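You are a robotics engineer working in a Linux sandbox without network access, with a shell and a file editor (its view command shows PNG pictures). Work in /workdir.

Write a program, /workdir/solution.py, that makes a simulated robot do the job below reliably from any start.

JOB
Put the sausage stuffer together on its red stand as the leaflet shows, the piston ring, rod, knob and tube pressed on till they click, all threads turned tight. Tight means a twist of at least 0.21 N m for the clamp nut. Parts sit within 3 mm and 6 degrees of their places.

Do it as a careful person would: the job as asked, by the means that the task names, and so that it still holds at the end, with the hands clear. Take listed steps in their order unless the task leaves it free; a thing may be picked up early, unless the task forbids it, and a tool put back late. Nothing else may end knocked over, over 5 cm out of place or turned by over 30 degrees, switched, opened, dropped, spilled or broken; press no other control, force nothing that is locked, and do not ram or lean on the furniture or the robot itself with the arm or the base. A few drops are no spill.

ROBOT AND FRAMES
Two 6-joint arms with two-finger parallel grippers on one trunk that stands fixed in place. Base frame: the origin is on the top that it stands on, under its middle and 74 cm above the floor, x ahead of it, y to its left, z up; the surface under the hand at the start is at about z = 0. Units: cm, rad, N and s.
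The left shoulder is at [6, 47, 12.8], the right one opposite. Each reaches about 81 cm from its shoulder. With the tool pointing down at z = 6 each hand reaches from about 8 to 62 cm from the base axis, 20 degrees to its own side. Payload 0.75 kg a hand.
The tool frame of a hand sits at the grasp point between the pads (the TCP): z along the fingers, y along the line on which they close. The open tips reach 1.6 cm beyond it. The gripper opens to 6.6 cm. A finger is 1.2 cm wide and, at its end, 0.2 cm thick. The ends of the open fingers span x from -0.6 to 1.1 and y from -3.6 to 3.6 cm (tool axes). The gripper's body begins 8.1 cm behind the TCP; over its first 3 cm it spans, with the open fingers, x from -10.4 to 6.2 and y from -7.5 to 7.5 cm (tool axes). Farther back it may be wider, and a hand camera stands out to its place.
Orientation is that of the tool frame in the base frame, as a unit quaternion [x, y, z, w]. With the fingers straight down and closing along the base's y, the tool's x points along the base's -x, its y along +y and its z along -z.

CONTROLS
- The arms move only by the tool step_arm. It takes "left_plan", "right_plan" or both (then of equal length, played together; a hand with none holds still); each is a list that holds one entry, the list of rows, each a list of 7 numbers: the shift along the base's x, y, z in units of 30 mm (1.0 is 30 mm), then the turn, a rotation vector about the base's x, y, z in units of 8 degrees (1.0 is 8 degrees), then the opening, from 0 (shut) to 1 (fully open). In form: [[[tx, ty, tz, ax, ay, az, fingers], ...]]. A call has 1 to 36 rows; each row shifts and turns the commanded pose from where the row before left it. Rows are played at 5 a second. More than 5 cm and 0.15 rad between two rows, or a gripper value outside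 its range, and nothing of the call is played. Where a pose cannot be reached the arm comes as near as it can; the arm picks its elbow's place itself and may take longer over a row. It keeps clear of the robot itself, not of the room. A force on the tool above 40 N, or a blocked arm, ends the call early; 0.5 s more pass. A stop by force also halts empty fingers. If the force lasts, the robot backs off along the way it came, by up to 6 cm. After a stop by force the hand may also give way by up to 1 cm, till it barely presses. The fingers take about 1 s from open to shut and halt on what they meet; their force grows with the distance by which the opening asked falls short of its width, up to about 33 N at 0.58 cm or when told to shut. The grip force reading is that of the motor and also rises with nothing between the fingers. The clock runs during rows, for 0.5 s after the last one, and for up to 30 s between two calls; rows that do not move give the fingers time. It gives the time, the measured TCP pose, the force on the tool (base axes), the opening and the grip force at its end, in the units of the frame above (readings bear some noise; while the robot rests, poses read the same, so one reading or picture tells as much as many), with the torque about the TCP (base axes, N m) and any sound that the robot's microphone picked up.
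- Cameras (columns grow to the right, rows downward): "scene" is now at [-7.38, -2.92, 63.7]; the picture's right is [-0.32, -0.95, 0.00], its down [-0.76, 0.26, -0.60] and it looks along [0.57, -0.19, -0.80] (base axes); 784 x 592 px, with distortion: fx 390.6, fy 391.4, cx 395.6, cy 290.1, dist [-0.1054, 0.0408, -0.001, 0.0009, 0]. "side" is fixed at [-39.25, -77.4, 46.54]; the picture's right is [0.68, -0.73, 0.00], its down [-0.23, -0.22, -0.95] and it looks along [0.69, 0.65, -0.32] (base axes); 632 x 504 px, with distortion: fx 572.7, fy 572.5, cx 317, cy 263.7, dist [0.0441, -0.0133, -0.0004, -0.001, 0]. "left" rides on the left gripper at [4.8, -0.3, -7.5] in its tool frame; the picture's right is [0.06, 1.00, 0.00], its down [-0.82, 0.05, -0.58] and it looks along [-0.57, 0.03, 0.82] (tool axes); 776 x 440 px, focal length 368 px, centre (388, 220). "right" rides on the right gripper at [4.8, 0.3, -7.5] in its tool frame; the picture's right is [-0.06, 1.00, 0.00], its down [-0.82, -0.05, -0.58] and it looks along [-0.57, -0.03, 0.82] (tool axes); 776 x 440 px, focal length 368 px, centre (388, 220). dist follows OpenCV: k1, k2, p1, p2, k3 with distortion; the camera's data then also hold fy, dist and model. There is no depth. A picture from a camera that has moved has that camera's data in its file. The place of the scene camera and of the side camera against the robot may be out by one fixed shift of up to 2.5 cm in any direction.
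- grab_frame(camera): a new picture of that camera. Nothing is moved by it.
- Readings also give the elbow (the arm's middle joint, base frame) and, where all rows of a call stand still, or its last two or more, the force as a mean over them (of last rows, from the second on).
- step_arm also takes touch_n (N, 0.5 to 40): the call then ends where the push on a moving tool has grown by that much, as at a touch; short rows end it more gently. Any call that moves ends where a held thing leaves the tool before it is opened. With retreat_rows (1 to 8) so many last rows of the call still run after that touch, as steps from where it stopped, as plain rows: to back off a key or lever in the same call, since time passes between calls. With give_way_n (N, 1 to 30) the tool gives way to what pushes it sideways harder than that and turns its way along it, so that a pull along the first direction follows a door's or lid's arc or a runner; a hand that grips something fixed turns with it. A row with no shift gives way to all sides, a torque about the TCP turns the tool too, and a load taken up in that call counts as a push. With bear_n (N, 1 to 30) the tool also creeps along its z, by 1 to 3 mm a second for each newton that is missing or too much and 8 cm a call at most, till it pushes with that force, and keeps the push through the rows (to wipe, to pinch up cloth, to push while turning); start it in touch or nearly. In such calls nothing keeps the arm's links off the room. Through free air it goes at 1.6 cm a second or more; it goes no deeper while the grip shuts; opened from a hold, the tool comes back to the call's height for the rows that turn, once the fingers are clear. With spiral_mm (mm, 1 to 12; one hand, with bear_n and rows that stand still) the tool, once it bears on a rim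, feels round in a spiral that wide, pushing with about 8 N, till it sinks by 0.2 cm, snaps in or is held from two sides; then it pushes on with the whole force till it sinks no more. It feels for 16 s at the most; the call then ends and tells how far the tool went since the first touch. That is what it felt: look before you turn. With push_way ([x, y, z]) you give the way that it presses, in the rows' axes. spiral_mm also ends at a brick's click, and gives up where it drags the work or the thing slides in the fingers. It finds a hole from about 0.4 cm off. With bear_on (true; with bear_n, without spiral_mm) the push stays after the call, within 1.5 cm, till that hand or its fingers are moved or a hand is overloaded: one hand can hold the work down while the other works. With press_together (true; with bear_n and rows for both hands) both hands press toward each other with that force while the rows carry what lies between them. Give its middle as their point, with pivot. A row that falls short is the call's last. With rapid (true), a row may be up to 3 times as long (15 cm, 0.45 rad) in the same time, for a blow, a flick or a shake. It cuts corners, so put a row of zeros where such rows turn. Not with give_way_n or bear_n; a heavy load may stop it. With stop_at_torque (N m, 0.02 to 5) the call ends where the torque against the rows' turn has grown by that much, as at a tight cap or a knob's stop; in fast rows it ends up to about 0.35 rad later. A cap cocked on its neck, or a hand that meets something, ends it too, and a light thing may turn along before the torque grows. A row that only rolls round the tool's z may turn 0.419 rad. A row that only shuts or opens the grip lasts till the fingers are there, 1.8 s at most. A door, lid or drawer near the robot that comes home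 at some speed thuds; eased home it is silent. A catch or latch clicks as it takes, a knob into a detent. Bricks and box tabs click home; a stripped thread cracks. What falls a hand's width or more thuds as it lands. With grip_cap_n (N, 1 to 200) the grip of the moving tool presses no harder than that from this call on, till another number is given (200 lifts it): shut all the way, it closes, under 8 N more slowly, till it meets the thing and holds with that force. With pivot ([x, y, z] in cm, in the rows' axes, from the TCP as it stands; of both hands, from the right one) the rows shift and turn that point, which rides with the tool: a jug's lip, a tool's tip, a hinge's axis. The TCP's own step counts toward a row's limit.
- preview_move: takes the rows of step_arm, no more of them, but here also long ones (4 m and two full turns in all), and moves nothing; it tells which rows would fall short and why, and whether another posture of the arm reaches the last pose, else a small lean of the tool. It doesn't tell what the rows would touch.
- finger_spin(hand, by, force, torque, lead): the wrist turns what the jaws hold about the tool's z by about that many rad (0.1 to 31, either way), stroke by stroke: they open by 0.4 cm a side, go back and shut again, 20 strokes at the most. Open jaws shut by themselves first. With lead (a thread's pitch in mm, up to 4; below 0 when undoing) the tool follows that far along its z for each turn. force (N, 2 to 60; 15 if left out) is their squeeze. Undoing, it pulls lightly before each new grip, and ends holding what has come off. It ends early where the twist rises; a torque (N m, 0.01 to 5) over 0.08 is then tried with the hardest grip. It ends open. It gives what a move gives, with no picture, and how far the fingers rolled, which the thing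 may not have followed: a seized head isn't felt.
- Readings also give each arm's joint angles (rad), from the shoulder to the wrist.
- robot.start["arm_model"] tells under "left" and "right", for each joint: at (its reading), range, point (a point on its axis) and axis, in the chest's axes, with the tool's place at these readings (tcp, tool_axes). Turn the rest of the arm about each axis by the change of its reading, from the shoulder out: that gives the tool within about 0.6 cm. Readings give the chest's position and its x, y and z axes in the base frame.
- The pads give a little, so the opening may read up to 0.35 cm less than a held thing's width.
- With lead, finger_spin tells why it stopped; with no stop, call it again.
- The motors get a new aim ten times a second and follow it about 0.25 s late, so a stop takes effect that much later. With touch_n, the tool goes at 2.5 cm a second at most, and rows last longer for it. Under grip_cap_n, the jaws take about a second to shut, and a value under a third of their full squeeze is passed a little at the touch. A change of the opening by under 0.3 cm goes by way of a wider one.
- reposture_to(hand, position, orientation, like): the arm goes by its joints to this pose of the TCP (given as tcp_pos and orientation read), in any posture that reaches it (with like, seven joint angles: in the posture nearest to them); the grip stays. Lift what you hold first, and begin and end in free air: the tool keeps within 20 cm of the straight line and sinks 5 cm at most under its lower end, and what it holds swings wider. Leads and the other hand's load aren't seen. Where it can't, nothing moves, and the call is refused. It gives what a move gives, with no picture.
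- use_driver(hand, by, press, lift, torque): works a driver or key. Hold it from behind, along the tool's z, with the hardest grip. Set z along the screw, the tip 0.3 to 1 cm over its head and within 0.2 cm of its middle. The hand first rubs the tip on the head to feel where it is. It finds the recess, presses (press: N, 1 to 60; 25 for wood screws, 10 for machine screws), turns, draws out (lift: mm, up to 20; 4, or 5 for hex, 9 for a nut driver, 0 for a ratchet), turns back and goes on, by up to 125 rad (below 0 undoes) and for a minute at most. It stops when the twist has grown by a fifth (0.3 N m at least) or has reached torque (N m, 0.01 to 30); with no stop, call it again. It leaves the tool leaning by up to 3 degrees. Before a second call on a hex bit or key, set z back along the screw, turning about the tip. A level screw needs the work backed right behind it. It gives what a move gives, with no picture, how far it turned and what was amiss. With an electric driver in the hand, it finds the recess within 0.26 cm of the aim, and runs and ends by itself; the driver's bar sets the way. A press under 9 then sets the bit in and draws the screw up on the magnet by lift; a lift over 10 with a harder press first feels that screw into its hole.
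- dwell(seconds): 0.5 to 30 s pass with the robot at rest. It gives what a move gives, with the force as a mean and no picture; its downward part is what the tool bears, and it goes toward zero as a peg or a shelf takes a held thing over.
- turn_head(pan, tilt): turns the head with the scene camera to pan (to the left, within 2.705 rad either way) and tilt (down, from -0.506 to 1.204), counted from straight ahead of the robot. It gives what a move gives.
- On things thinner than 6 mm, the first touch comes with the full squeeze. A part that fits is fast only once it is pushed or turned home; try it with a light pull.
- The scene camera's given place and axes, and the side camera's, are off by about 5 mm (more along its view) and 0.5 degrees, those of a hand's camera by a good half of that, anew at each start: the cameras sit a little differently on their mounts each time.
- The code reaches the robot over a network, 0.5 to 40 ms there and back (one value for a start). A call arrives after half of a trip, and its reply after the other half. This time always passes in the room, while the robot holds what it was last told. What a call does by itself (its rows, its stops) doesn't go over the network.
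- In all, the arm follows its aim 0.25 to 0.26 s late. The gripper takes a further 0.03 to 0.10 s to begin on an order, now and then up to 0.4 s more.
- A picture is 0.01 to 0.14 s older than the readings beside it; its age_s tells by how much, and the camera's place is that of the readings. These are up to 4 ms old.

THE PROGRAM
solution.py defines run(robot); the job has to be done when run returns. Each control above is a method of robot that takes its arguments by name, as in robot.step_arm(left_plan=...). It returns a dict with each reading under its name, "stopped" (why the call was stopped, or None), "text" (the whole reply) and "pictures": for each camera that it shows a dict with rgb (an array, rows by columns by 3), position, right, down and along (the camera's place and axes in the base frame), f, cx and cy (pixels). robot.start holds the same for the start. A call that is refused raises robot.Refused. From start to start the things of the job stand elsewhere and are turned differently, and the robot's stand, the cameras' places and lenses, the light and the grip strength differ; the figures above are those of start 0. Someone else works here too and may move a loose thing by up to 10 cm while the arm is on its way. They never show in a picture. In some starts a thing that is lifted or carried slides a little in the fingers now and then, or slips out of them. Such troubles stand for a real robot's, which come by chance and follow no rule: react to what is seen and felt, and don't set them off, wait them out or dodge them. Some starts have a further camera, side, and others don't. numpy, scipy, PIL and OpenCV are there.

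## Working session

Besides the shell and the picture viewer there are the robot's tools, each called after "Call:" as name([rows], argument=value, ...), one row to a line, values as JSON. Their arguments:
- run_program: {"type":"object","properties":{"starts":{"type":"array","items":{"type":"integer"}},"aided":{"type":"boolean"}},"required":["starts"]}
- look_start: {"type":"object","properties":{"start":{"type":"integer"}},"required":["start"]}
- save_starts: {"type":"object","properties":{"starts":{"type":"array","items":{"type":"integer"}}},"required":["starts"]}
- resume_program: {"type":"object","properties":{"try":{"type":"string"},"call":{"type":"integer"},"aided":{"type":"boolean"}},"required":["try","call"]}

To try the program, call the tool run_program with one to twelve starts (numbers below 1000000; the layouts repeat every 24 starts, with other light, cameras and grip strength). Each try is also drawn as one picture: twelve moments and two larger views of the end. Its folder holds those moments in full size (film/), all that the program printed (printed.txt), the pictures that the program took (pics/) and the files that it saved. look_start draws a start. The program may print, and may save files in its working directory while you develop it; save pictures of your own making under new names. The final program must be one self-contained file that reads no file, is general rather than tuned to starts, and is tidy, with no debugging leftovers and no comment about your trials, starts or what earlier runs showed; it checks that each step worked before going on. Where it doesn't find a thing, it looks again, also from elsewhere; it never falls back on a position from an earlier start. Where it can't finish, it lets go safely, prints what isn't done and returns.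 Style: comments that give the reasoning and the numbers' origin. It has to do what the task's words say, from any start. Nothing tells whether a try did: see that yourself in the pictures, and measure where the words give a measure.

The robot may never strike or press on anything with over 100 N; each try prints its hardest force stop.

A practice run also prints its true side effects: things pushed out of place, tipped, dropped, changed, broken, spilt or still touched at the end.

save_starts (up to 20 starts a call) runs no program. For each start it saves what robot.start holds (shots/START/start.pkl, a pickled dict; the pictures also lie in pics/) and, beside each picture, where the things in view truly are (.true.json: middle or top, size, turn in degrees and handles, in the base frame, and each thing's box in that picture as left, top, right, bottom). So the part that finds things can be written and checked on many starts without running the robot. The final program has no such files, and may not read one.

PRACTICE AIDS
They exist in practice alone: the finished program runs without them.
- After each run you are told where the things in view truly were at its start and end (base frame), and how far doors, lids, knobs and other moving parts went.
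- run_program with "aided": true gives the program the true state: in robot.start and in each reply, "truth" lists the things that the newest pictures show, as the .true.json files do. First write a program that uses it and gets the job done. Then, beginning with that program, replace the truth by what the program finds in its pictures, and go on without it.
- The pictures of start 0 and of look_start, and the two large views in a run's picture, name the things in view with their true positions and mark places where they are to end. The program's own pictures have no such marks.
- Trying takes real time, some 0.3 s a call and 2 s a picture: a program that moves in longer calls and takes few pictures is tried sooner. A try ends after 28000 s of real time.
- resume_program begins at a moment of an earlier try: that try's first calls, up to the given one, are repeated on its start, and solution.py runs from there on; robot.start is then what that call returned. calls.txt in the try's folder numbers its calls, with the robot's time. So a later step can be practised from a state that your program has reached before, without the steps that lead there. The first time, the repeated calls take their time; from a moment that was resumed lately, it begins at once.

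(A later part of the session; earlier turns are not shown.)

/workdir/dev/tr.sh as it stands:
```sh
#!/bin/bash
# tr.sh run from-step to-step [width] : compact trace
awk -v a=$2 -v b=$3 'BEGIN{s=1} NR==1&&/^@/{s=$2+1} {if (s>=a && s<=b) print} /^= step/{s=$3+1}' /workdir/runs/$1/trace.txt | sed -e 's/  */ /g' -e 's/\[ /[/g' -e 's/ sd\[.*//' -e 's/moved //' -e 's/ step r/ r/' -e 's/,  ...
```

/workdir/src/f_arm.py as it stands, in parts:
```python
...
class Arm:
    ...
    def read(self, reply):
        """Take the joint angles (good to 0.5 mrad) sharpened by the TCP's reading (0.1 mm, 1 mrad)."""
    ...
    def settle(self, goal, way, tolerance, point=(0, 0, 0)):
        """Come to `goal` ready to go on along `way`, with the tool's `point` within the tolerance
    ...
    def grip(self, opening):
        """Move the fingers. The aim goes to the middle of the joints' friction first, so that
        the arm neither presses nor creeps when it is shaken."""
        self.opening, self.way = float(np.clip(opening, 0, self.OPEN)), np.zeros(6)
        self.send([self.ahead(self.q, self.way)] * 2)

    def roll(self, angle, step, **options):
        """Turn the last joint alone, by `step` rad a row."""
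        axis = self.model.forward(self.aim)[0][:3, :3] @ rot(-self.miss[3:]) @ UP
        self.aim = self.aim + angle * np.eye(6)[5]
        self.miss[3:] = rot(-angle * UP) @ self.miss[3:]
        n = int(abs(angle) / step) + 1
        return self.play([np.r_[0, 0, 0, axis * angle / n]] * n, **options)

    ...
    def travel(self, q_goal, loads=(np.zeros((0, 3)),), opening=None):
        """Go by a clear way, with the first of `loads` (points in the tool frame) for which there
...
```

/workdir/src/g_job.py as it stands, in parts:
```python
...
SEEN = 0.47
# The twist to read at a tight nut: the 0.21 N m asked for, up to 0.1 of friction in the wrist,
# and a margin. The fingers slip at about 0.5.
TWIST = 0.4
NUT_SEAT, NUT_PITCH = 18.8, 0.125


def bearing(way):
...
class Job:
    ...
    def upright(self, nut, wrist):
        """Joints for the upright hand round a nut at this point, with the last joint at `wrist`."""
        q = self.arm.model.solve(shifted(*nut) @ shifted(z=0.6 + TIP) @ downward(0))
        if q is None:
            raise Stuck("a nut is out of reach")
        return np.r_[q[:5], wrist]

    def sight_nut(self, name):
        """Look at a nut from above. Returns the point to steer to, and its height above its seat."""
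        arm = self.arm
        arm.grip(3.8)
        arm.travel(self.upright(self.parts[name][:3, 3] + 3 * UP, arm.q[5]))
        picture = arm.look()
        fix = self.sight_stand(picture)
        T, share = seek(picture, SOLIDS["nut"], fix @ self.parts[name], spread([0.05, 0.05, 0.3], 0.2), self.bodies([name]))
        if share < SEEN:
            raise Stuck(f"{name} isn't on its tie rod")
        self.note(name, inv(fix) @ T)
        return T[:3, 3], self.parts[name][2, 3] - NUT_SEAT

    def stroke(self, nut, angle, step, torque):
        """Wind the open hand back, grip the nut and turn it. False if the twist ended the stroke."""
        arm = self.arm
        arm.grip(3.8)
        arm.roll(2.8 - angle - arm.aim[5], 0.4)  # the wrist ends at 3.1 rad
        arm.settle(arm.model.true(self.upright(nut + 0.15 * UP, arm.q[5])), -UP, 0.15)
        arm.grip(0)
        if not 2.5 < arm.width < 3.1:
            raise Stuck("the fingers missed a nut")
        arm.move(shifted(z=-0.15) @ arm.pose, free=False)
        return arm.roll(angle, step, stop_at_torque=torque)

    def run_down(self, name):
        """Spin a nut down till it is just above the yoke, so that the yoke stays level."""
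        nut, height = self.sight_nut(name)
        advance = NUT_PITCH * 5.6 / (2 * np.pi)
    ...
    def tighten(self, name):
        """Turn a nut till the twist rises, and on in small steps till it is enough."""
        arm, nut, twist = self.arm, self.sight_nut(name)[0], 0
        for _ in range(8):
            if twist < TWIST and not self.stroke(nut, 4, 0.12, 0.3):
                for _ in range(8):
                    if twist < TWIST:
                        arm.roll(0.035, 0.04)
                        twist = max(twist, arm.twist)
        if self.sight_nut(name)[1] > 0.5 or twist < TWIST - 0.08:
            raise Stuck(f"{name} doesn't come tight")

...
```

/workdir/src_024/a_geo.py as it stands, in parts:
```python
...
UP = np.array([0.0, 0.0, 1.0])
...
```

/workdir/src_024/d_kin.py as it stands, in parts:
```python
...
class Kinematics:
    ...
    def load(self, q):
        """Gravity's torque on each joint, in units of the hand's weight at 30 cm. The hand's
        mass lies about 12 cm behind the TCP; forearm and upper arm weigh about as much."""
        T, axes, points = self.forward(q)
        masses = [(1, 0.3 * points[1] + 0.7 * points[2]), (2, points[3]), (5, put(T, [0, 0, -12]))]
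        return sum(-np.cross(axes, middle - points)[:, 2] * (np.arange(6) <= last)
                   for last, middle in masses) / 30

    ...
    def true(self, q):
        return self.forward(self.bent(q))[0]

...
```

```bash
cd /workdir && dev/tr.sh 026_start120 15 15 250 | grep -v -e "fit loose" -e sight_stand | head -52; python - <<'EOF'
import pickle,numpy as np
np.set_printoptions(precision=3,suppress=True,linewidth=200)
L=pickle.load(open('/workdir/runs/026_start120/log.pkl','rb'))['log']
for e in L:
    if e['n'] in (372,373,374): print(e['n'],np.array(e['kw']['right_plan'][0])[:2],e['r']['right_joint angles'],e['r']['right_orientation'],e['aim']); 
    if e['n']==374: print(e['r']['text'][-700:])
EOF
```

```text
> tighten [nut 1]
> sight_nut [nut 1]
 #353 t524.2 r2 p[35.85 -15.47 24.25] F[-9.3 -7.5 -8.2] Mz-0.02 q6 -0.916 w3.78 g0.1 
 #354 t526.6 r8 p[36.13 -26.11 24.38] F[11.1 9.0 6.0] Mz-0.03 q6 -0.92 w3.78 g0.1 
 #355 pic truth [(nut [0.0 5.38 19.6] 0 173.0) (nut [0.0 -5.42 19.7] 0 -50.0)]
 fit sight_nut nut share 0.79 mm[-0.54 -1.82 0.57] deg[0.09 -0.07 -0. ] at[0.01 -5.58 19.02] axis[0.01 -0.04]
< sight_nut (array([36.05 -26.05 19.02]) np.float64(0.3008596278943365))
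 #356 t527.8 r2 p[36.06 -26.12 24.31] F[-5.2 -3.7 -5.2] Mz-0.08 q6 -0.927 w3.78 g0.0 
 #357 t528.5 r1 p[36.02 -26.07 24.32] F[-3.0 -2.1 -4.4] Mz-0.02 q6 -1.203 w3.78 g0.0 
 #358 t529.4 r2 p[35.89 -26.22 21.43] F[11.1 8.8 4.2] Mz-0.01 q6 -1.21 w3.78 g0.1 
 #359 t530.8 r4 p[35.8 -26.22 21.23] F[0.7 1.5 5.6] Mz0.01 q6 -1.21 w3.78 g0.0 
 #360 t532.1 r4 p[35.72 -26.33 21.41] F[0.8 1.6 6.5] Mz-0.01 q6 -1.201 w3.78 g0.0 
 #361 t533.4 r4 p[35.8 -26.38 21.39] F[-2.5 -0.2 2.2] Mz-0.02 q6 -1.201 w3.78 g0.1 
 settled [-0.92 0.37 -0.67]
 #362 t534.3 r2 p[35.88 -26.34 21.33] F[4.0 3.1 0.5] Mz0.03 q6 -1.201 w2.86 g21.8 
 #363 t535.1 r1 p[35.88 -26.34 21.32] F[8.4 4.9 11.5] Mz-0.04 q6 -1.201 w2.84 g21.2 
 #364 t544.1 r34 {stop_at_torque: 0.3} p[35.92 -25.53 21.21] F[1.6 1.8 2.0] Mz-0.12 q6 2.262 w2.62 g20.7 stopped in row 31 : the torque grew by the amount asked
 #365 t544.8 r1 p[35.92 -25.52 21.22] F[0.4 -1.0 0.7] Mz0.29 q6 2.269 w2.62 g21.2 
 #366 t545.5 r1 p[35.93 -25.48 21.22] F[2.7 0.5 -0.2] Mz0.29 q6 2.304 w2.62 g20.8 
 #367 t546.3 r1 p[35.96 -25.45 21.23] F[3.6 2.9 0.5] Mz0.13 q6 2.346 w2.56 g20.6 
 #368 t547.0 r1 p[35.97 -25.45 21.23] F[2.9 2.3 0.5] Mz0.33 q6 2.365 w2.56 g21.4 
 #369 t547.7 r1 p[36.0 -25.45 21.23] F[1.6 1.0 0.2] Mz0.39 q6 2.4 w2.56 g21.5 
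 #370 t548.4 r1 p[36.03 -25.46 21.22] F[2.6 1.1 0.7] Mz0.39 q6 2.431 w2.54 g20.7 
 #371 t549.1 r1 p[36.06 -25.47 21.22] F[6.1 1.9 0.4] Mz0.35 q6 2.47 w2.54 g21.0 
 #372 t549.9 r1 p[36.12 -25.46 21.21] F[5.3 1.9 0.3] Mz0.39 q6 2.501 w2.54 g21.1 
 #373 t550.8 r2 p[36.1 -25.42 21.21] F[4.0 2.1 4.2] Mz-0.01 q6 2.498 w3.74 g0.2 
 #374 t552.8 r10 p[33.52 -24.77 21.29] F[-3.3 -3.2 -0.8] Mz0.06 q6 0.415 w4.15 g0.0 | stopped in row 8 : the force on the tool passed its limit at 60 N (the readings are from after the stop)
tighten nut 1: the arm ran into something
> tighten [nut 1]
> sight_nut [nut 1]
 #375 t554.2 r2 p[33.53 -24.78 21.29] F[-1.4 -0.2 1.3] Mz-0.01 q6 0.415 w3.78 g0.0 
 #376 t555.9 r4 p[35.98 -26.27 24.25] F[-11.5 -5.6 -8.0] Mz-0.01 q6 0.415 w3.78 g0.1 
 #377 pic truth [(nut [0.0 5.38 19.6] 0 173.0) (nut [0.0 -5.42 19.6] 0 149.0)]
 fit sight_nut nut share 0.74 mm[-1.12 1.44 -1.3 ] deg[-0. -0.06 -0. ] at[-0.13 -5.48 18.97] axis[-0.12 -0. ]
< sight_nut (array([35.91 -25.94 18.97]) np.float64(0.1707032645367228))
 #378 t557.0 r2 p[36.03 -26.31 24.25] F[3.2 1.0 2.4] Mz0.02 q6 0.415 w3.78 g0.0 
 #379 t558.5 r5 p[36.07 -26.29 24.18] F[7.6 5.0 6.0] Mz0.0 q6 -1.19 w3.78 g0.1 
 #380 t559.5 r2 p[35.83 -26.4 21.31] F[11.5 6.7 4.8] Mz-0.02 q6 -1.201 w3.78 g0.0 
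 settled [0.77 -1.05 -1.08]
 #381 t560.4 r2 p[35.88 -26.38 21.24] F[2.9 1.9 0.2] Mz-0.02 q6 -1.201 w2.86 g20.6 
 #382 t561.1 r1 p[35.88 -26.38 21.23] F[8.2 5.6 12.8] Mz0.01 q6 -1.203 w2.86 g21.5 
 #383 t564.4 r34 {stop_at_torque: 0.3} p[35.67 -26.64 21.19] F[2.5 2.6 4.3] Mz-0.32 q6 -0.485 w2.82 g21.2 | stopped in row 8 : the torque grew by the amount asked
 #384 t565.1 r1 p[35.67 -26.64 21.19] F[2.0 0.6 5.0] Mz0.26 q6 -0.492 w2.82 g20.7 
 #385 t565.9 r1 p[35.66 -26.64 21.19] F[1.7 -0.2 4.9] Mz0.4 q6 -0.469 w2.82 g21.2 
> sight_nut [nut 1]
 #386 t566.8 r2 p[35.71 -26.61 21.19] F[1.9 0.3 2.7] Mz-0.04 q6 -0.485 w3.82 g0.1 
 #387 t568.4 r4 p[35.81 -26.31 24.04] F[-8.8 -7.1 -7.3] Mz-0.03 q6 -0.496 w3.82 g0.1 
 #388 pic truth [(nut [0.0 5.38 19.6] 0 173.0) (nut [0.0 -5.42 19.6] 0 116.0)]
 fit sight_nut nut share 0.70 mm[0.22 -1.07 1.26] deg[0.1 0.03 0. ] at[-0.11 -5.55 19.09] axis[-0.08 -0.19]
< sight_nut (array([35.93 -26.02 19.09]) np.float64(0.2966600323391191))
= step 15 (tighten nut 1) done at call 388
372 [[ 0.     0.     0.     0.007  0.014 -0.25   0.   ]] [0.607, 0.01, 0.0, 1.613, 0.028, 1.478, 2.501] [0.812, 0.583, 0.02, -0.013] [0.606 0.01  1.614 0.03  1.487 2.542]
373 [[ 0.065  0.028  0.002  0.013 -0.08   0.295  0.576]
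 [ 0.     0.     0.     0.     0.     0.     0.576]] [0.607, 0.01, 0.0, 1.613, 0.03, 1.478, 2.498] [0.811, 0.584, 0.02, -0.014] [0.607 0.011 1.613 0.027 1.478 2.501]
374 [[ 0.     0.     0.    -0.098 -0.155  2.645  0.576]
 [ 0.     0.     0.    -0.098 -0.155  2.645  0.576]] [0.641, -0.012, 0.0, 1.637, 0.07, 1.527, 0.415] [-0.11, 0.993, 0.027, -0.022] [ 0.607  0.011  1.613  0.027  1.478 -1.2  ]
_pos: [33.52, -24.77, 21.29]
right_orientation: [-0.11, 0.993, 0.027, -0.022]
right_force: [-3.3, -3.2, -0.8]
right_ft_torque: [-0.01, 0.11, 0.06]
right_gripper_width: 4.15
right_finger_force: 0.0
right_joint angles: [0.641, -0.012, 0.0, 1.637, 0.07, 1.527, 0.415]
right_elbow: [10.5, -43.6, 42.9]
right joints allow a turn about the tool's z of: [2.618, -3.316]
chest position: [-0.01, -0.0, 12.81]
chest axes: [[1.0, 0.0001, 0.0], [-0.0001, 1.0, 0.0], [0.0, 0.0, 1.0]]
head pan, tilt: [-0.269, 1.002]
stops so far: 1, the hardest at 60 N
stopped in row 8 (right hand): the force on the tool passed its limit at 60 N (the readings are from after the stop); the commanded pose is now the measured one
```

```bash
cd /workdir && cat > dev/sub.py <<'EOF'
def sub(path, old, new):
    path = {"G": "src/g_job.py", "F": "src/f_arm.py", "C": "src/c_see.py", "C2": "src/c_see2.py", "E": "src/e_room.py", "H": "src/h_run.py", "A": "src/a_geo.py", "B": "src/b_parts.py"}.get(path, path)
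    s = open("/workdir/" + path).read()
    assert s.count(old) == 1, (s.count(old), path, old)
    open("/workdir/" + path, "w").write(s.replace(old, new))
EOF
python - <<'EOF'
exec(open('/workdir/dev/sub.py').read())
sub("G", '''        """Wind the open hand back, grip the nut and turn it. False if the twist ended the stroke."""
        arm = self.arm
        arm.grip(3.8)
        arm.roll(2.8 - angle - arm.aim[5], 0.4)  # the wrist ends at 3.1 rad
        arm.settle(arm.model.true(self.upright(nut + 0.15 * UP, arm.q[5])), -UP, 0.15)
        arm.grip(0)
''', '''        """Wind the open hand back, grip the nut and turn it. False if the twist ended the stroke.
        Slipping fingers push the hand aside and rolling lets it creep, so it is centred twice."""
        arm = self.arm

        def centre():
            arm.settle(arm.model.true(self.upright(nut + 0.15 * UP, arm.q[5])), -UP, 0.2)

        arm.grip(ROUND_NUT)
        centre()
        arm.grip(ROUND_NUT)
        arm.roll(2.8 - angle - arm.aim[5], 0.4)  # the wrist ends at 3.1 rad
        centre()
        arm.grip(0)
''')
sub("G", '''        arm.grip(3.8)
        arm.travel(self.upright''', '''        arm.grip(ROUND_NUT)
        arm.travel(self.upright''')
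sub("G", '''NUT_SEAT, NUT_PITCH = 18.8, 0.125
''', '''NUT_SEAT, NUT_PITCH = 18.8, 0.125
ROUND_NUT = 4.6  # the opening at which turning fingers clear both the nut and the bush by 0.9 cm
''')
sub("G", '''        for _ in range(8):
            if twist < TWIST and not self.stroke(nut, 4, 0.12, 0.3):
                for _ in range(8):
                    if twist < TWIST:
                        arm.roll(0.035, 0.04)
                        twist = max(twist, arm.twist)
        if self.sight_nut(name)[1] > 0.5 or twist < TWIST - 0.08:
''', '''        for _ in range(8):
            if twist < ENOUGH_TWIST and not self.stroke(nut, 4, 0.12, 0.3):
                for _ in range(6):
                    if twist < TWIST:
                        arm.roll(0.035, 0.04)
                        twist = max(twist, arm.twist)
        if self.sight_nut(name)[1] > 0.5 or twist < ENOUGH_TWIST:
''')
sub("G", '''# The twist to read at a tight nut: the 0.21 N m asked for, up to 0.1 of friction in the wrist,
# and a margin. The fingers slip at about 0.5.
TWIST = 0.4
''', '''# The twist to read at a tight nut is the 0.21 N m asked for and up to 0.1 of friction in the
# wrist. More is tried for, but the fingers slip at 0.35 to 0.6, by the strength of the grip.
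ENOUGH_TWIST, TWIST = 0.33, 0.4
''')
EOF
for r in runs/02[0456]_*; do python - $r <<'EOF'
import re,sys
t=open(sys.argv[1]+'/trace.txt').read()
g=[float(x) for x in re.findall(r" g([\d.]+)",t)]
print(sys.argv[1][-3:],round(max(g)),end=' | ')
EOF
done; echo; grep -E "search (bush|nut)|confirm (bush|nut)|moved$|pic truth \[\('(bush|nut)" runs/025_start118/trace.txt | awk '/has been moved/{p=8} {a[NR]=$0} p>0{if(p==8){print a[NR-2];print a[NR-1]} print; p--}' | cut -c1-190 | head -24
```

```text
rt0 33 | rt1 34 | rt3 34 | rt4 33 | rt7 29 | rt9 26 | 100 34 | 101 23 | 102 34 | 103 25 | 104 34 | 105 26 | 106 24 | 107 34 | 108 27 | 109 34 | 110 34 | 111 34 | 102 34 | 103 26 | 107 34 | 110 34 | 112 30 | 113 34 | 114 34 | 115 34 | 116 34 | 117 22 | 118 32 | 119 34 | 120 22 | 121 32 | 122 34 | 123 33 | 124 33 | 125 34 | 126 34 | 127 32 | 128 34 | 129 25 | 130 22 | 131 30 | 
  #285 pic truth [('nut', [2.0, 26.18, 0.8], 0, 32.0), ('nut', [0.0, -5.42, 19.7], 0, -5.0)]
    fit confirm nut share 0.44 moved mm[-0.87 -2.48 -0.04] deg[-0.13  0.13 -0.  ] at[ 1.88 25.88  0.  ] axis[0.13 0.14]
mount nut 2: the nut 2 has been moved
  #287 pic truth [('nut', [2.0, 26.18, 0.8], 0, 32.0), ('nut', [0.0, -5.42, 19.7], 0, -5.0)]
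  #289 pic truth [('nut', [2.0, 26.18, 0.8], 0, 32.0), ('nut', [0.0, -5.42, 19.7], 0, -5.0)]
    search nut in 2: 0.86[34.   9.6 -0. ]z1.0 0.32[34.1  8.8  0.6]z0.7 0.27[33.   9.2  1.4]z-0.0
  #291 pic truth [('nut', [2.0, 26.18, 0.8], 0, 32.0), ('nut', [0.0, -5.42, 19.7], 0, -5.0)]
    fit confirm nut share 0.42 moved mm[-1.54  0.09 -0.08] deg[-0.14  0.21 -0.  ] at[ 1.74 25.91 -0.01] axis[0.22 0.15]
  #291 pic truth [('nut', [2.0, 26.18, 0.8], 0, 32.0), ('nut', [0.0, -5.42, 19.7], 0, -5.0)]
    fit confirm nut share 0.42 moved mm[-1.54  0.09 -0.08] deg[-0.14  0.21 -0.  ] at[ 1.74 25.91 -0.01] axis[0.22 0.15]
mount nut 2: the nut 2 has been moved
  #293 pic truth [('nut', [2.0, 26.18, 0.8], 0, 32.0), ('nut', [0.0, -5.42, 19.7], 0, -5.0)]
  #295 pic truth [('nut', [2.0, 26.18, 0.8], 0, 32.0), ('nut', [0.0, -5.42, 19.7], 0, -5.0)]
    search nut in 2: 0.85[34.   9.6 -0. ]z1.0 0.59[34.2 10.   1.6]z-1.0 0.35[34.9  9.4  1.4]z-0.0
  #297 pic truth [('nut', [2.0, 26.18, 0.8], 0, 32.0), ('nut', [0.0, -5.42, 19.7], 0, -5.0)]
    fit confirm nut share 0.88 moved mm[ 2.53  2.06 -0.04] deg[ 0.01  0.1  -0.01] at[ 2.13 26.08 -0.01] axis[0.11 0.  ]
  #312 pic truth [('nut', [2.2, 26.28, 3.9], 1, 33.0), ('nut', [0.0, -5.42, 19.7], 0, -5.0), ('believed', [2.24, 26.17, 3.88])]
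  #315 pic truth [('nut', [0.0, 5.18, 24.2], 0, -175.0), ('nut', [0.0, -5.42, 19.7], 0, -5.0), ('believed', [-0.06, 5.19, 24.22])]
```

```bash
cd /workdir && dev/tr.sh 025_start102 9 9 170 | grep -E "search|confirm|moved|pic truth" | head -16; echo; dev/tr.sh 025_start116 9 9 170 | grep -v -e "fit loose" -e sight_stand -e " r4 " -e settled | head -48
```

```text
 #185 pic truth [(bush [10.6 21.18 1.0] 0 82.0)]
 fit confirm bush share 0.46 mm[-0.38 -0.69 -0.02] deg[-0. -0.02 -0. ] at[10.51 21.05 0. ] axis[-0.03 -0.01]
mount bush: the bush has been moved
 #187 pic truth [(bush [10.6 21.18 1.0] 0 82.0)]
 #189 pic truth [(bush [10.6 21.18 1.0] 0 82.0)]
 search bush in 2: 0.73[45.6 5.9 -0. ]z1.0 0.53[46.6 7.2 0.8]z0.5 0.53[46.9 6. 1.5]z0.0
 #191 pic truth [(bush [10.6 21.18 1.0] 0 82.0)]
 fit confirm bush share 0.31 mm[-3.57 0.36 -0.03] deg[-0.06 0.17 0.01] at[10.02 20.97 -0. ] axis[0.17 0.06]
mount bush: the bush has been moved
 #193 pic truth [(bush [10.6 21.18 1.0] 0 82.0)]
 #195 pic truth [(bush [10.6 21.18 1.0] 0 82.0)]
 search bush in 2: 0.71[45.8 6.1 -0. ]z1.0 0.42[46.2 6.6 2. ]z-1.0 0.39[44.7 6.1 1.5]z-0.0
 #197 pic truth [(bush [10.6 21.18 1.0] 0 82.0)]
 fit confirm bush share 0.48 mm[-0.49 -0.56 -0.04] deg[0.01 -0.02 -0. ] at[10.51 21.06 -0.01] axis[-0.02 -0.01]
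 #205 pic truth [(bush [10.8 21.18 3.7] 0 86.0) (believed [10.61 21.08 3.67])]
 #208 pic truth [(bush [0.2 -0.02 25.0] 0 -129.0) (believed [0.23 -0.07 24.88])]

> pick [bush 2.5]
 #188 t283.2 r14 p[27.3 3.26 6.36] F[0.1 2.8 3.4] Mz0.01 q6 0.129 w4.64 g0.1 
 #189 pic truth [(bush [-3.7 18.98 1.0] 0 2.0)]
 fit confirm bush share 0.85 mm[-0.81 -0.17 -0.14] deg[-0.16 0.1 -0. ] at[-3.75 18.91 -0.01] axis[0.09 0.14]
 #190 t284.3 r2 p[27.38 3.16 4.21] F[1.5 3.6 5.1] Mz-0.03 q6 0.124 w4.64 g0.2 
 #191 t285.2 r2 p[27.33 2.99 2.54] F[-7.2 -16.1 0.3] Mz0.0 q6 0.124 w4.64 g0.1 
 #192 t286.1 r2 p[27.37 3.07 2.7] F[-4.9 -11.5 0.0] Mz-0.03 q6 0.124 w2.88 g32.6 
 #193 t287.2 r3 p[27.47 3.15 5.45] F[-0.1 0.0 -5.6] Mz-0.03 q6 0.124 w2.88 g33.4 
> bring [6.2 4]
 #194 pic truth [(bush [-3.5 19.08 3.9] 0 2.0) (believed [-3.6 18.99 3.74])]
 fit firm bush share 0.87 mm[0.28 0.57 1.57] deg[-0. 0.01 0.01] at[-3.57 19.04 2.9 ] axis[-0.06 0.3 ]
 #195 t293.6 r24 p[31.19 -15.8 26.53] F[10.0 12.9 6.0] Mz0.02 q6 -0.021 w2.88 g32.8 
> enter [4.2 rod]
 #196 pic truth [(bush [0.2 0.18 25.0] 0 -5.0) (believed [0.19 0.1 25.05])]
 fit firm bush share 0.87 mm[0.35 0.53 1.57] deg[-0.01 0.01 0.01] at[0.2 0.1 24.05] axis[-0.12 0.01]
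 #197 t294.9 r2 p[31.17 -15.89 24.76] F[9.1 11.5 5.7] Mz-0.02 q6 -0.021 w2.88 g33.0 
 #201 t300.0 r3 p[31.12 -15.84 23.48] F[9.6 12.5 5.4] Mz0.0 q6 -0.014 w2.88 g33.3 
 lower to 3.35: 3.33 aside(base) [0.46 0.12 -0. ]
 lower to 1.90: 1.82 aside(base) [-0.19 -0.37 0. ]
> enter [1.14]
 #203 pic truth [(bush [0.1 0.08 20.5] 0 -6.0) (believed [0.05 -0.01 20.49])]
 fit firm bush share 0.90 mm[0.31 0.5 1.72] deg[-0.01 0.02 0.01] at[0.05 -0.01 19.5 ] axis[-0.24 -0.05]
 #204 t302.4 r1 p[30.99 -15.99 21.54] F[8.2 12.1 4.2] Mz-0.03 q6 -0.026 w2.88 g33.6 
 #205 t303.5 r3 p[31.04 -16.03 20.46] F[1.9 4.6 14.7] Mz0.02 q6 -0.017 w2.88 g32.8 
 lower to 0.29: 0.36 aside(base) [0.36 -0.28 0. ]
 #206 t304.4 r2 p[31.04 -16.01 20.45] F[2.7 5.4 21.6] Mz0.02 q6 -0.017 w2.88 g33.1 
 lower to -0.30: 0.35 aside(base) [0.51 0.03 -0. ]
 #207 t305.5 r3 p[31.03 -16.0 20.45] F[4.0 4.1 26.0] Mz0.1 q6 -0.017 w2.88 g34.0 
 lower to -0.70: 0.35 aside(base) [0.56 0.4 -0. ]
mount bush: the bush doesnt go home
> lay_down []
 #208 t311.4 r25 p[18.72 -7.85 6.38] F[-0.4 2.0 3.8] Mz-0.01 q6 -1.0 w2.88 g33.1 
 #209 pic truth [(bush [-12.3 8.08 4.9] 0 73.0) (believed [-12.35 8.1 4.91])]
 fit firm bush share 0.86 mm[-0.44 0.44 1.61] deg[-0.02 -0.01 0. ] at[-12.34 8.1 3.9 ] axis[-0.13 -0.07]
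 #210 t313.7 r7 p[18.7 -7.84 2.51] F[0.3 1.0 10.9] Mz0.02 q6 -0.998 w2.88 g32.9 
 #211 t314.6 r2 p[18.69 -7.84 2.51] F[-1.9 -3.6 -3.5] Mz0.02 q6 -1.0 w3.98 g0.1 
 #212 t316.1 r5 p[18.82 -7.75 6.29] F[0.6 -0.1 -7.2] Mz0.02 q6 -1.007 w3.98 g0.0 
> pick [bush 2.5]
 #213 t319.8 r13 p[18.87 -7.67 6.28] F[0.7 1.6 4.7] Mz0.03 q6 0.028 w4.58 g0.1 
 #214 pic truth [(bush [-12.3 8.08 1.0] 0 73.0)]
 fit confirm bush share 0.91 mm[-0.35 -0.23 -0.09] deg[-0.1 0.04 -0. ] at[-12.38 8.11 -0.01] axis[0.04 0.1 ]
 #215 t320.9 r2 p[18.88 -7.62 4.17] F[1.1 1.7 4.5] Mz-0.03 q6 0.037 w4.58 g0.1 
 #216 t322.0 r3 p[18.91 -7.59 2.94] F[1.1 1.8 3.8] Mz-0.03 q6 0.031 w4.58 g0.1 
 #217 t322.9 r2 p[18.94 -7.64 2.91] F[-3.0 -7.0 0.8] Mz0.03 q6 0.028 w2.78 g33.1 
 #218 t324.0 r3 p[19.0 -7.59 5.5] F[-0.5 -0.1 -7.6] Mz-0.01 q6 0.028 w2.78 g33.3 
> bring [6.2 4]
 #219 pic truth [(bush [-12.1 7.98 3.6] 0 72.0) (believed [-12.15 8.12 3.6])]
 fit firm bush share 0.83 mm[-0.39 -0.88 0.12] deg[-0. 0.01 -0.01] at[-12.18 8.03 2.61] axis[-0.12 0.07]
```

```bash
cd /workdir && ls && wc -l src/*.py && cat build.sh && cat dev/wrap.py
```

```text
build.sh
dev
mont.py
pics
runs
shots
solution.py
src
src_024
start0
v
  196 src/a_geo.py
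   53 src/b_parts.py
  152 src/c_see.py
  174 src/c_see2.py
   71 src/d_kin.py
   83 src/d_kin2.py
   93 src/e_room.py
  251 src/f_arm.py
  677 src/g_job.py
   14 src/h_run.py
 1764 total
#!/bin/bash
# ./build.sh [final | runs/NNN_startS/stateK.pkl]
cd /workdir
if [ "$1" = final ]; then cat src/*.py > solution.py; else cat src/*.py dev/wrap.py > solution.py; fi
if [ -f "$1" ]; then echo "_RESUME = '$(base64 -w0 $1)'" >> solution.py; fi
python -c "import runpy;runpy.run_path('solution.py')" && echo built


# ======== development wrapper (not part of the final program)
import pickle as _pk, time as _tm, traceback as _tb, os as _os, re as _re
np.set_printoptions(precision=2, suppress=True, linewidth=220)
_LOG, _FITS, _ST = [], [], {"job": None, "n": 0}
_NAMES={'base seal':'seal','stuffer barrel':'barrel','piston':'piston','yoke bar':'yoke','guide bush':'bush','piston ring':'ring','push rod':'rod','clamp nut':'nut','palm knob':'knob','stuffing tube':'tube'}
_STD = ("t:", "left_", "right_", "chest", "head", "right joints", "left joints", "truth")
class _Rec:
    def __init__(s, robot):
        s._r, s.start, s.Refused = robot, robot.start, robot.Refused
    def __getattr__(s, name):
        def call(**kw):
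            r = getattr(s._r, name)(**kw)
            _ST["n"] += 1
            e = {k: v for k, v in r.items() if k != "pictures"}
            pics = {c: dict(p, rgb=cv2.imencode(".png", p["rgb"])[1]) for c, p in (r.get("pictures") or {}).items()}
            for c, p in (r.get("pictures") or {}).items(): _ST["last"] = (_ST["n"], p["rgb"]); _IDS[id(p["rgb"])] = _ST["n"]; _KEEP.append(p["rgb"]); del _KEEP[:-40]
            job = _ST["job"]
            _LOG.append(dict(n=_ST["n"], name=name, kw=kw, r=e, pics=pics, aim=None if job is None else job.arm.aim))
            if name != "grab_frame":
                sd = "left" if "left_plan" in kw or kw.get("hand") == "left" else "right"
                extra = " | ".join(l for l in r["text"].split("\n") if l.strip() and not l.startswith(_STD))
                rows = len(kw.get(sd + "_plan", [[]])[0]); opt = {k: v for k, v in kw.items() if "plan" not in k}
                print(f"  #{_ST['n']} t{r.get('t')} {name[:4]} {sd[0]}{rows} {opt or ''} p{r.get(sd+'_tcp_pos')} F{r.get(sd+'_force')} Mz{r.get(sd+'_ft_torque',[0]*3)[2]} q6 {r.get(sd+'_joint angles',[0])[-1]} w{r.get(sd+'_gripper_width')} g{r.get(sd+'_finger_force')} {extra[:400]}")
            elif r.get("truth") and job is not None and job.arm.calibration:
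                S = job.stand; c = min([np.array([x, y, 0]) for x in (35.9, 30.9) for y in (-20.78, -15.78)], key=lambda c: norm(c - S[:3, 3]))
                near = [(f"{_NAMES[t['name']]}", np.round(np.array(t["centre"]) - c, 2).tolist(), t["tilt"], t.get("yaw")) for t in r["truth"] if t["name"] in _NAMES and (_NAMES[t["name"]] == _ST.get("cur"))]
                if job.held:
                    H = job.arm.pose @ job.held[1]; near.append(("believed", np.round((inv(S) @ H @ middle_of(kind_of(job.held[0])))[:3, 3], 2).tolist()))
                print(f"  #{_ST['n']} pic truth", near)
            return r
        return call
_IDS, _KEEP = {}, []
_fit, _seek = fit, seek
def _logged(pictures, solids, guess, doubt, others, out, who):
    name = next((n for n, s in SOLIDS.items() if s is solids), "other"); job = _ST["job"]; p = pictures[-1]
    rel = twist_to(inv(job.stand) @ out[0], EYE); d = twist_to(out[0], guess)
    ax = job.stand[:3, :3].T @ out[0][:3, 2]
    print(f"    fit {who} {name} share {out[1]:.2f} moved mm{d[:3]*10} deg{np.degrees(d[3:])} at{rel[:3]} axis{np.degrees(ax[:2])}")
    _FITS.append(dict(n=_IDS.get(id(p.rgb)), who=who, name=name, guess=guess, doubt=doubt, T=out[0], share=out[1], camera=p.camera, mount=job.arm.calibration.mount, width=job.arm.width,
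                      others=[(next((n for n, s in SOLIDS.items() if s is so), None), T) for so, T in others], table=p.table, q=job.arm.q, stand=job.stand))
def fit(pictures, solids, guess, doubt, others=(), *a, **k):
    out = _fit(pictures, solids, guess, doubt, others, *a, **k)
    import sys
    who = sys._getframe(1).f_code.co_name
    if who in ("measure_held", "sight_stand"): _logged(pictures, solids, guess, doubt, others, out, "firm" if who[0] == "m" else who)
    return out
def seek(picture, solids, guess, doubt, others):
    out = _seek(picture, solids, guess, doubt, others)
    import sys
    who = sys._getframe(1).f_code.co_name
    _logged([picture], solids, guess, doubt, others, out, {"sought": "loose", "pick": "confirm"}.get(who, who))
    return out
_search = search
def search(pictures, kind, *a):
    out = _search(pictures, kind, *a)
    print(f"    search {kind} in {len(pictures)}:", " ".join(f"{m:.2f}{T[:3, 3].round(1)}z{T[2, 2]:.1f}" for m, T in out[:3]))
    return out
_mh = Job.measure_held
def _mh2(self, picture):
    g = self.gripped
    try: return _mh(self, picture)
    finally:
        if self.gripped is not g: d = twist_to(self.gripped, g); print(f"    SLID {self.held[0]} mm{d[:3]*10} deg{np.degrees(d[3:])}")
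Job.measure_held = _mh2
def _trace(cls, *names):
    for n in names:
        if not hasattr(cls, n): continue
        def make(f, n):
            def g(self, *a, **k):
                if a and isinstance(a[0], str): _ST["cur"] = a[0].split()[0]
                print(f"> {n} {[x for x in a if isinstance(x,(str,int,float))]} cpu{_tm.process_time():.0f}")
                r = f(self, *a, **k)
                if isinstance(r, (tuple, float, bool, int)) and len(str(r)) < 80: print(f"< {n} {r}")
                if n == "survey":
                    print("stand", self.stand[:2, 3], np.degrees(rotvec(self.stand[:3, :3])[2]), "cal", self.arm.calibration.x[:12] * 1e3, "foot", self.room.leaflet_foot, "clutter", len(self.room.posts["clutter"]))
                    print({k: T[:3, 3].round(1).tolist() for k, T in self.parts.items()})
                return r
            return g
        setattr(cls, n, make(getattr(cls, n), n))
_lower, _settle = Job.lower, Arm.settle
def _lower2(self, goal, *a):
    r = _lower(self, goal, *a); H = self.arm.pose @ self.steered
    print(f"    lower to {a[0]:.2f}: {r:.2f} aside(base) {(H[:3, 3] - put(goal, r * UP)) * 10}"); return r
def _settle2(self, goal, way, tol, point=(0, 0, 0)):
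    _settle(self, goal, way, tol, point); print("    settled", (put(self.pose, point) - put(goal, point)) * 10)
Job.lower, Arm.settle = _lower2, _settle2
_trace(Job, *globals().get("_TRACED", "survey pick bring let_go hunt press tighten enter lay_down rub sight_nut".split()))
# state after each step, for resume_program
_CL = {c.__name__: c for c in (Job, Arm, Room, Kinematics, Calibration, Picture)}
class _P(_pk.Pickler):
    def persistent_id(s, o):
        if isinstance(o, _Rec): return "robot"
        if isinstance(o, type) and o.__name__ in _CL: return o.__name__
class _U(_pk.Unpickler):
    def persistent_load(s, k): return _ST["robot"] if k == "robot" else _CL[k]
_attempt = Job.attempt
def _attempt2(self, *a):
    _ST["step"] = _ST.get("step", 0) + 1
    if _ST["step"] <= _ST.get("skip", 0): return True
    if _ST["step"] > globals().get("_LAST", 99): raise SystemError("stopped on purpose")
    r = _attempt(self, *a)
    print(f"= step {_ST['step']} {a} done at call {_ST['n']} cpu{_tm.process_time():.0f}")
    if r and _ST["step"] > 1:
        with open(f"state{_ST['step']}.pkl", "wb") as h: _P(h).dump((_ST["n"], _ST["step"], dict(self.__dict__, views=[])))
    return r
Job.attempt = _attempt2
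_init = Job.__init__
def _new(self, robot):
    _ST["robot"] = robot
    if "_RESUME" in globals():
        import io, base64
        _ST["n"], _ST["skip"], self.__dict__ = _U(io.BytesIO(base64.b64decode(_RESUME))).load()
        self.arm.read(robot.start)
    else: _init(self, robot)
    _ST["job"] = self
Job.__init__ = _new
_run = run
def run(robot):
    st = robot.start
    _LOG.append(dict(n=0, name="start", kw={}, r={k: v for k, v in st.items() if k != "pictures"}, pics={c: dict(p, rgb=cv2.imencode(".png", p["rgb"])[1]) for c, p in (st.get("pictures") or {}).items()}))
    try:
        import contextlib
        with open("trace.txt", "w", buffering=1) as f, contextlib.redirect_stdout(f):
            try: _run(_Rec(robot))
            except Exception: print(_tb.format_exc())
    finally:
        _pk.dump(dict(log=_LOG, fits=_FITS), open("log.pkl", "wb"))
        T = open("trace.txt").read().split("\n")
        print("\n".join([l[:200] for l in T if l and not l.startswith((" ", ">", "<", "{", "stand ", "="))][-8:]))
```

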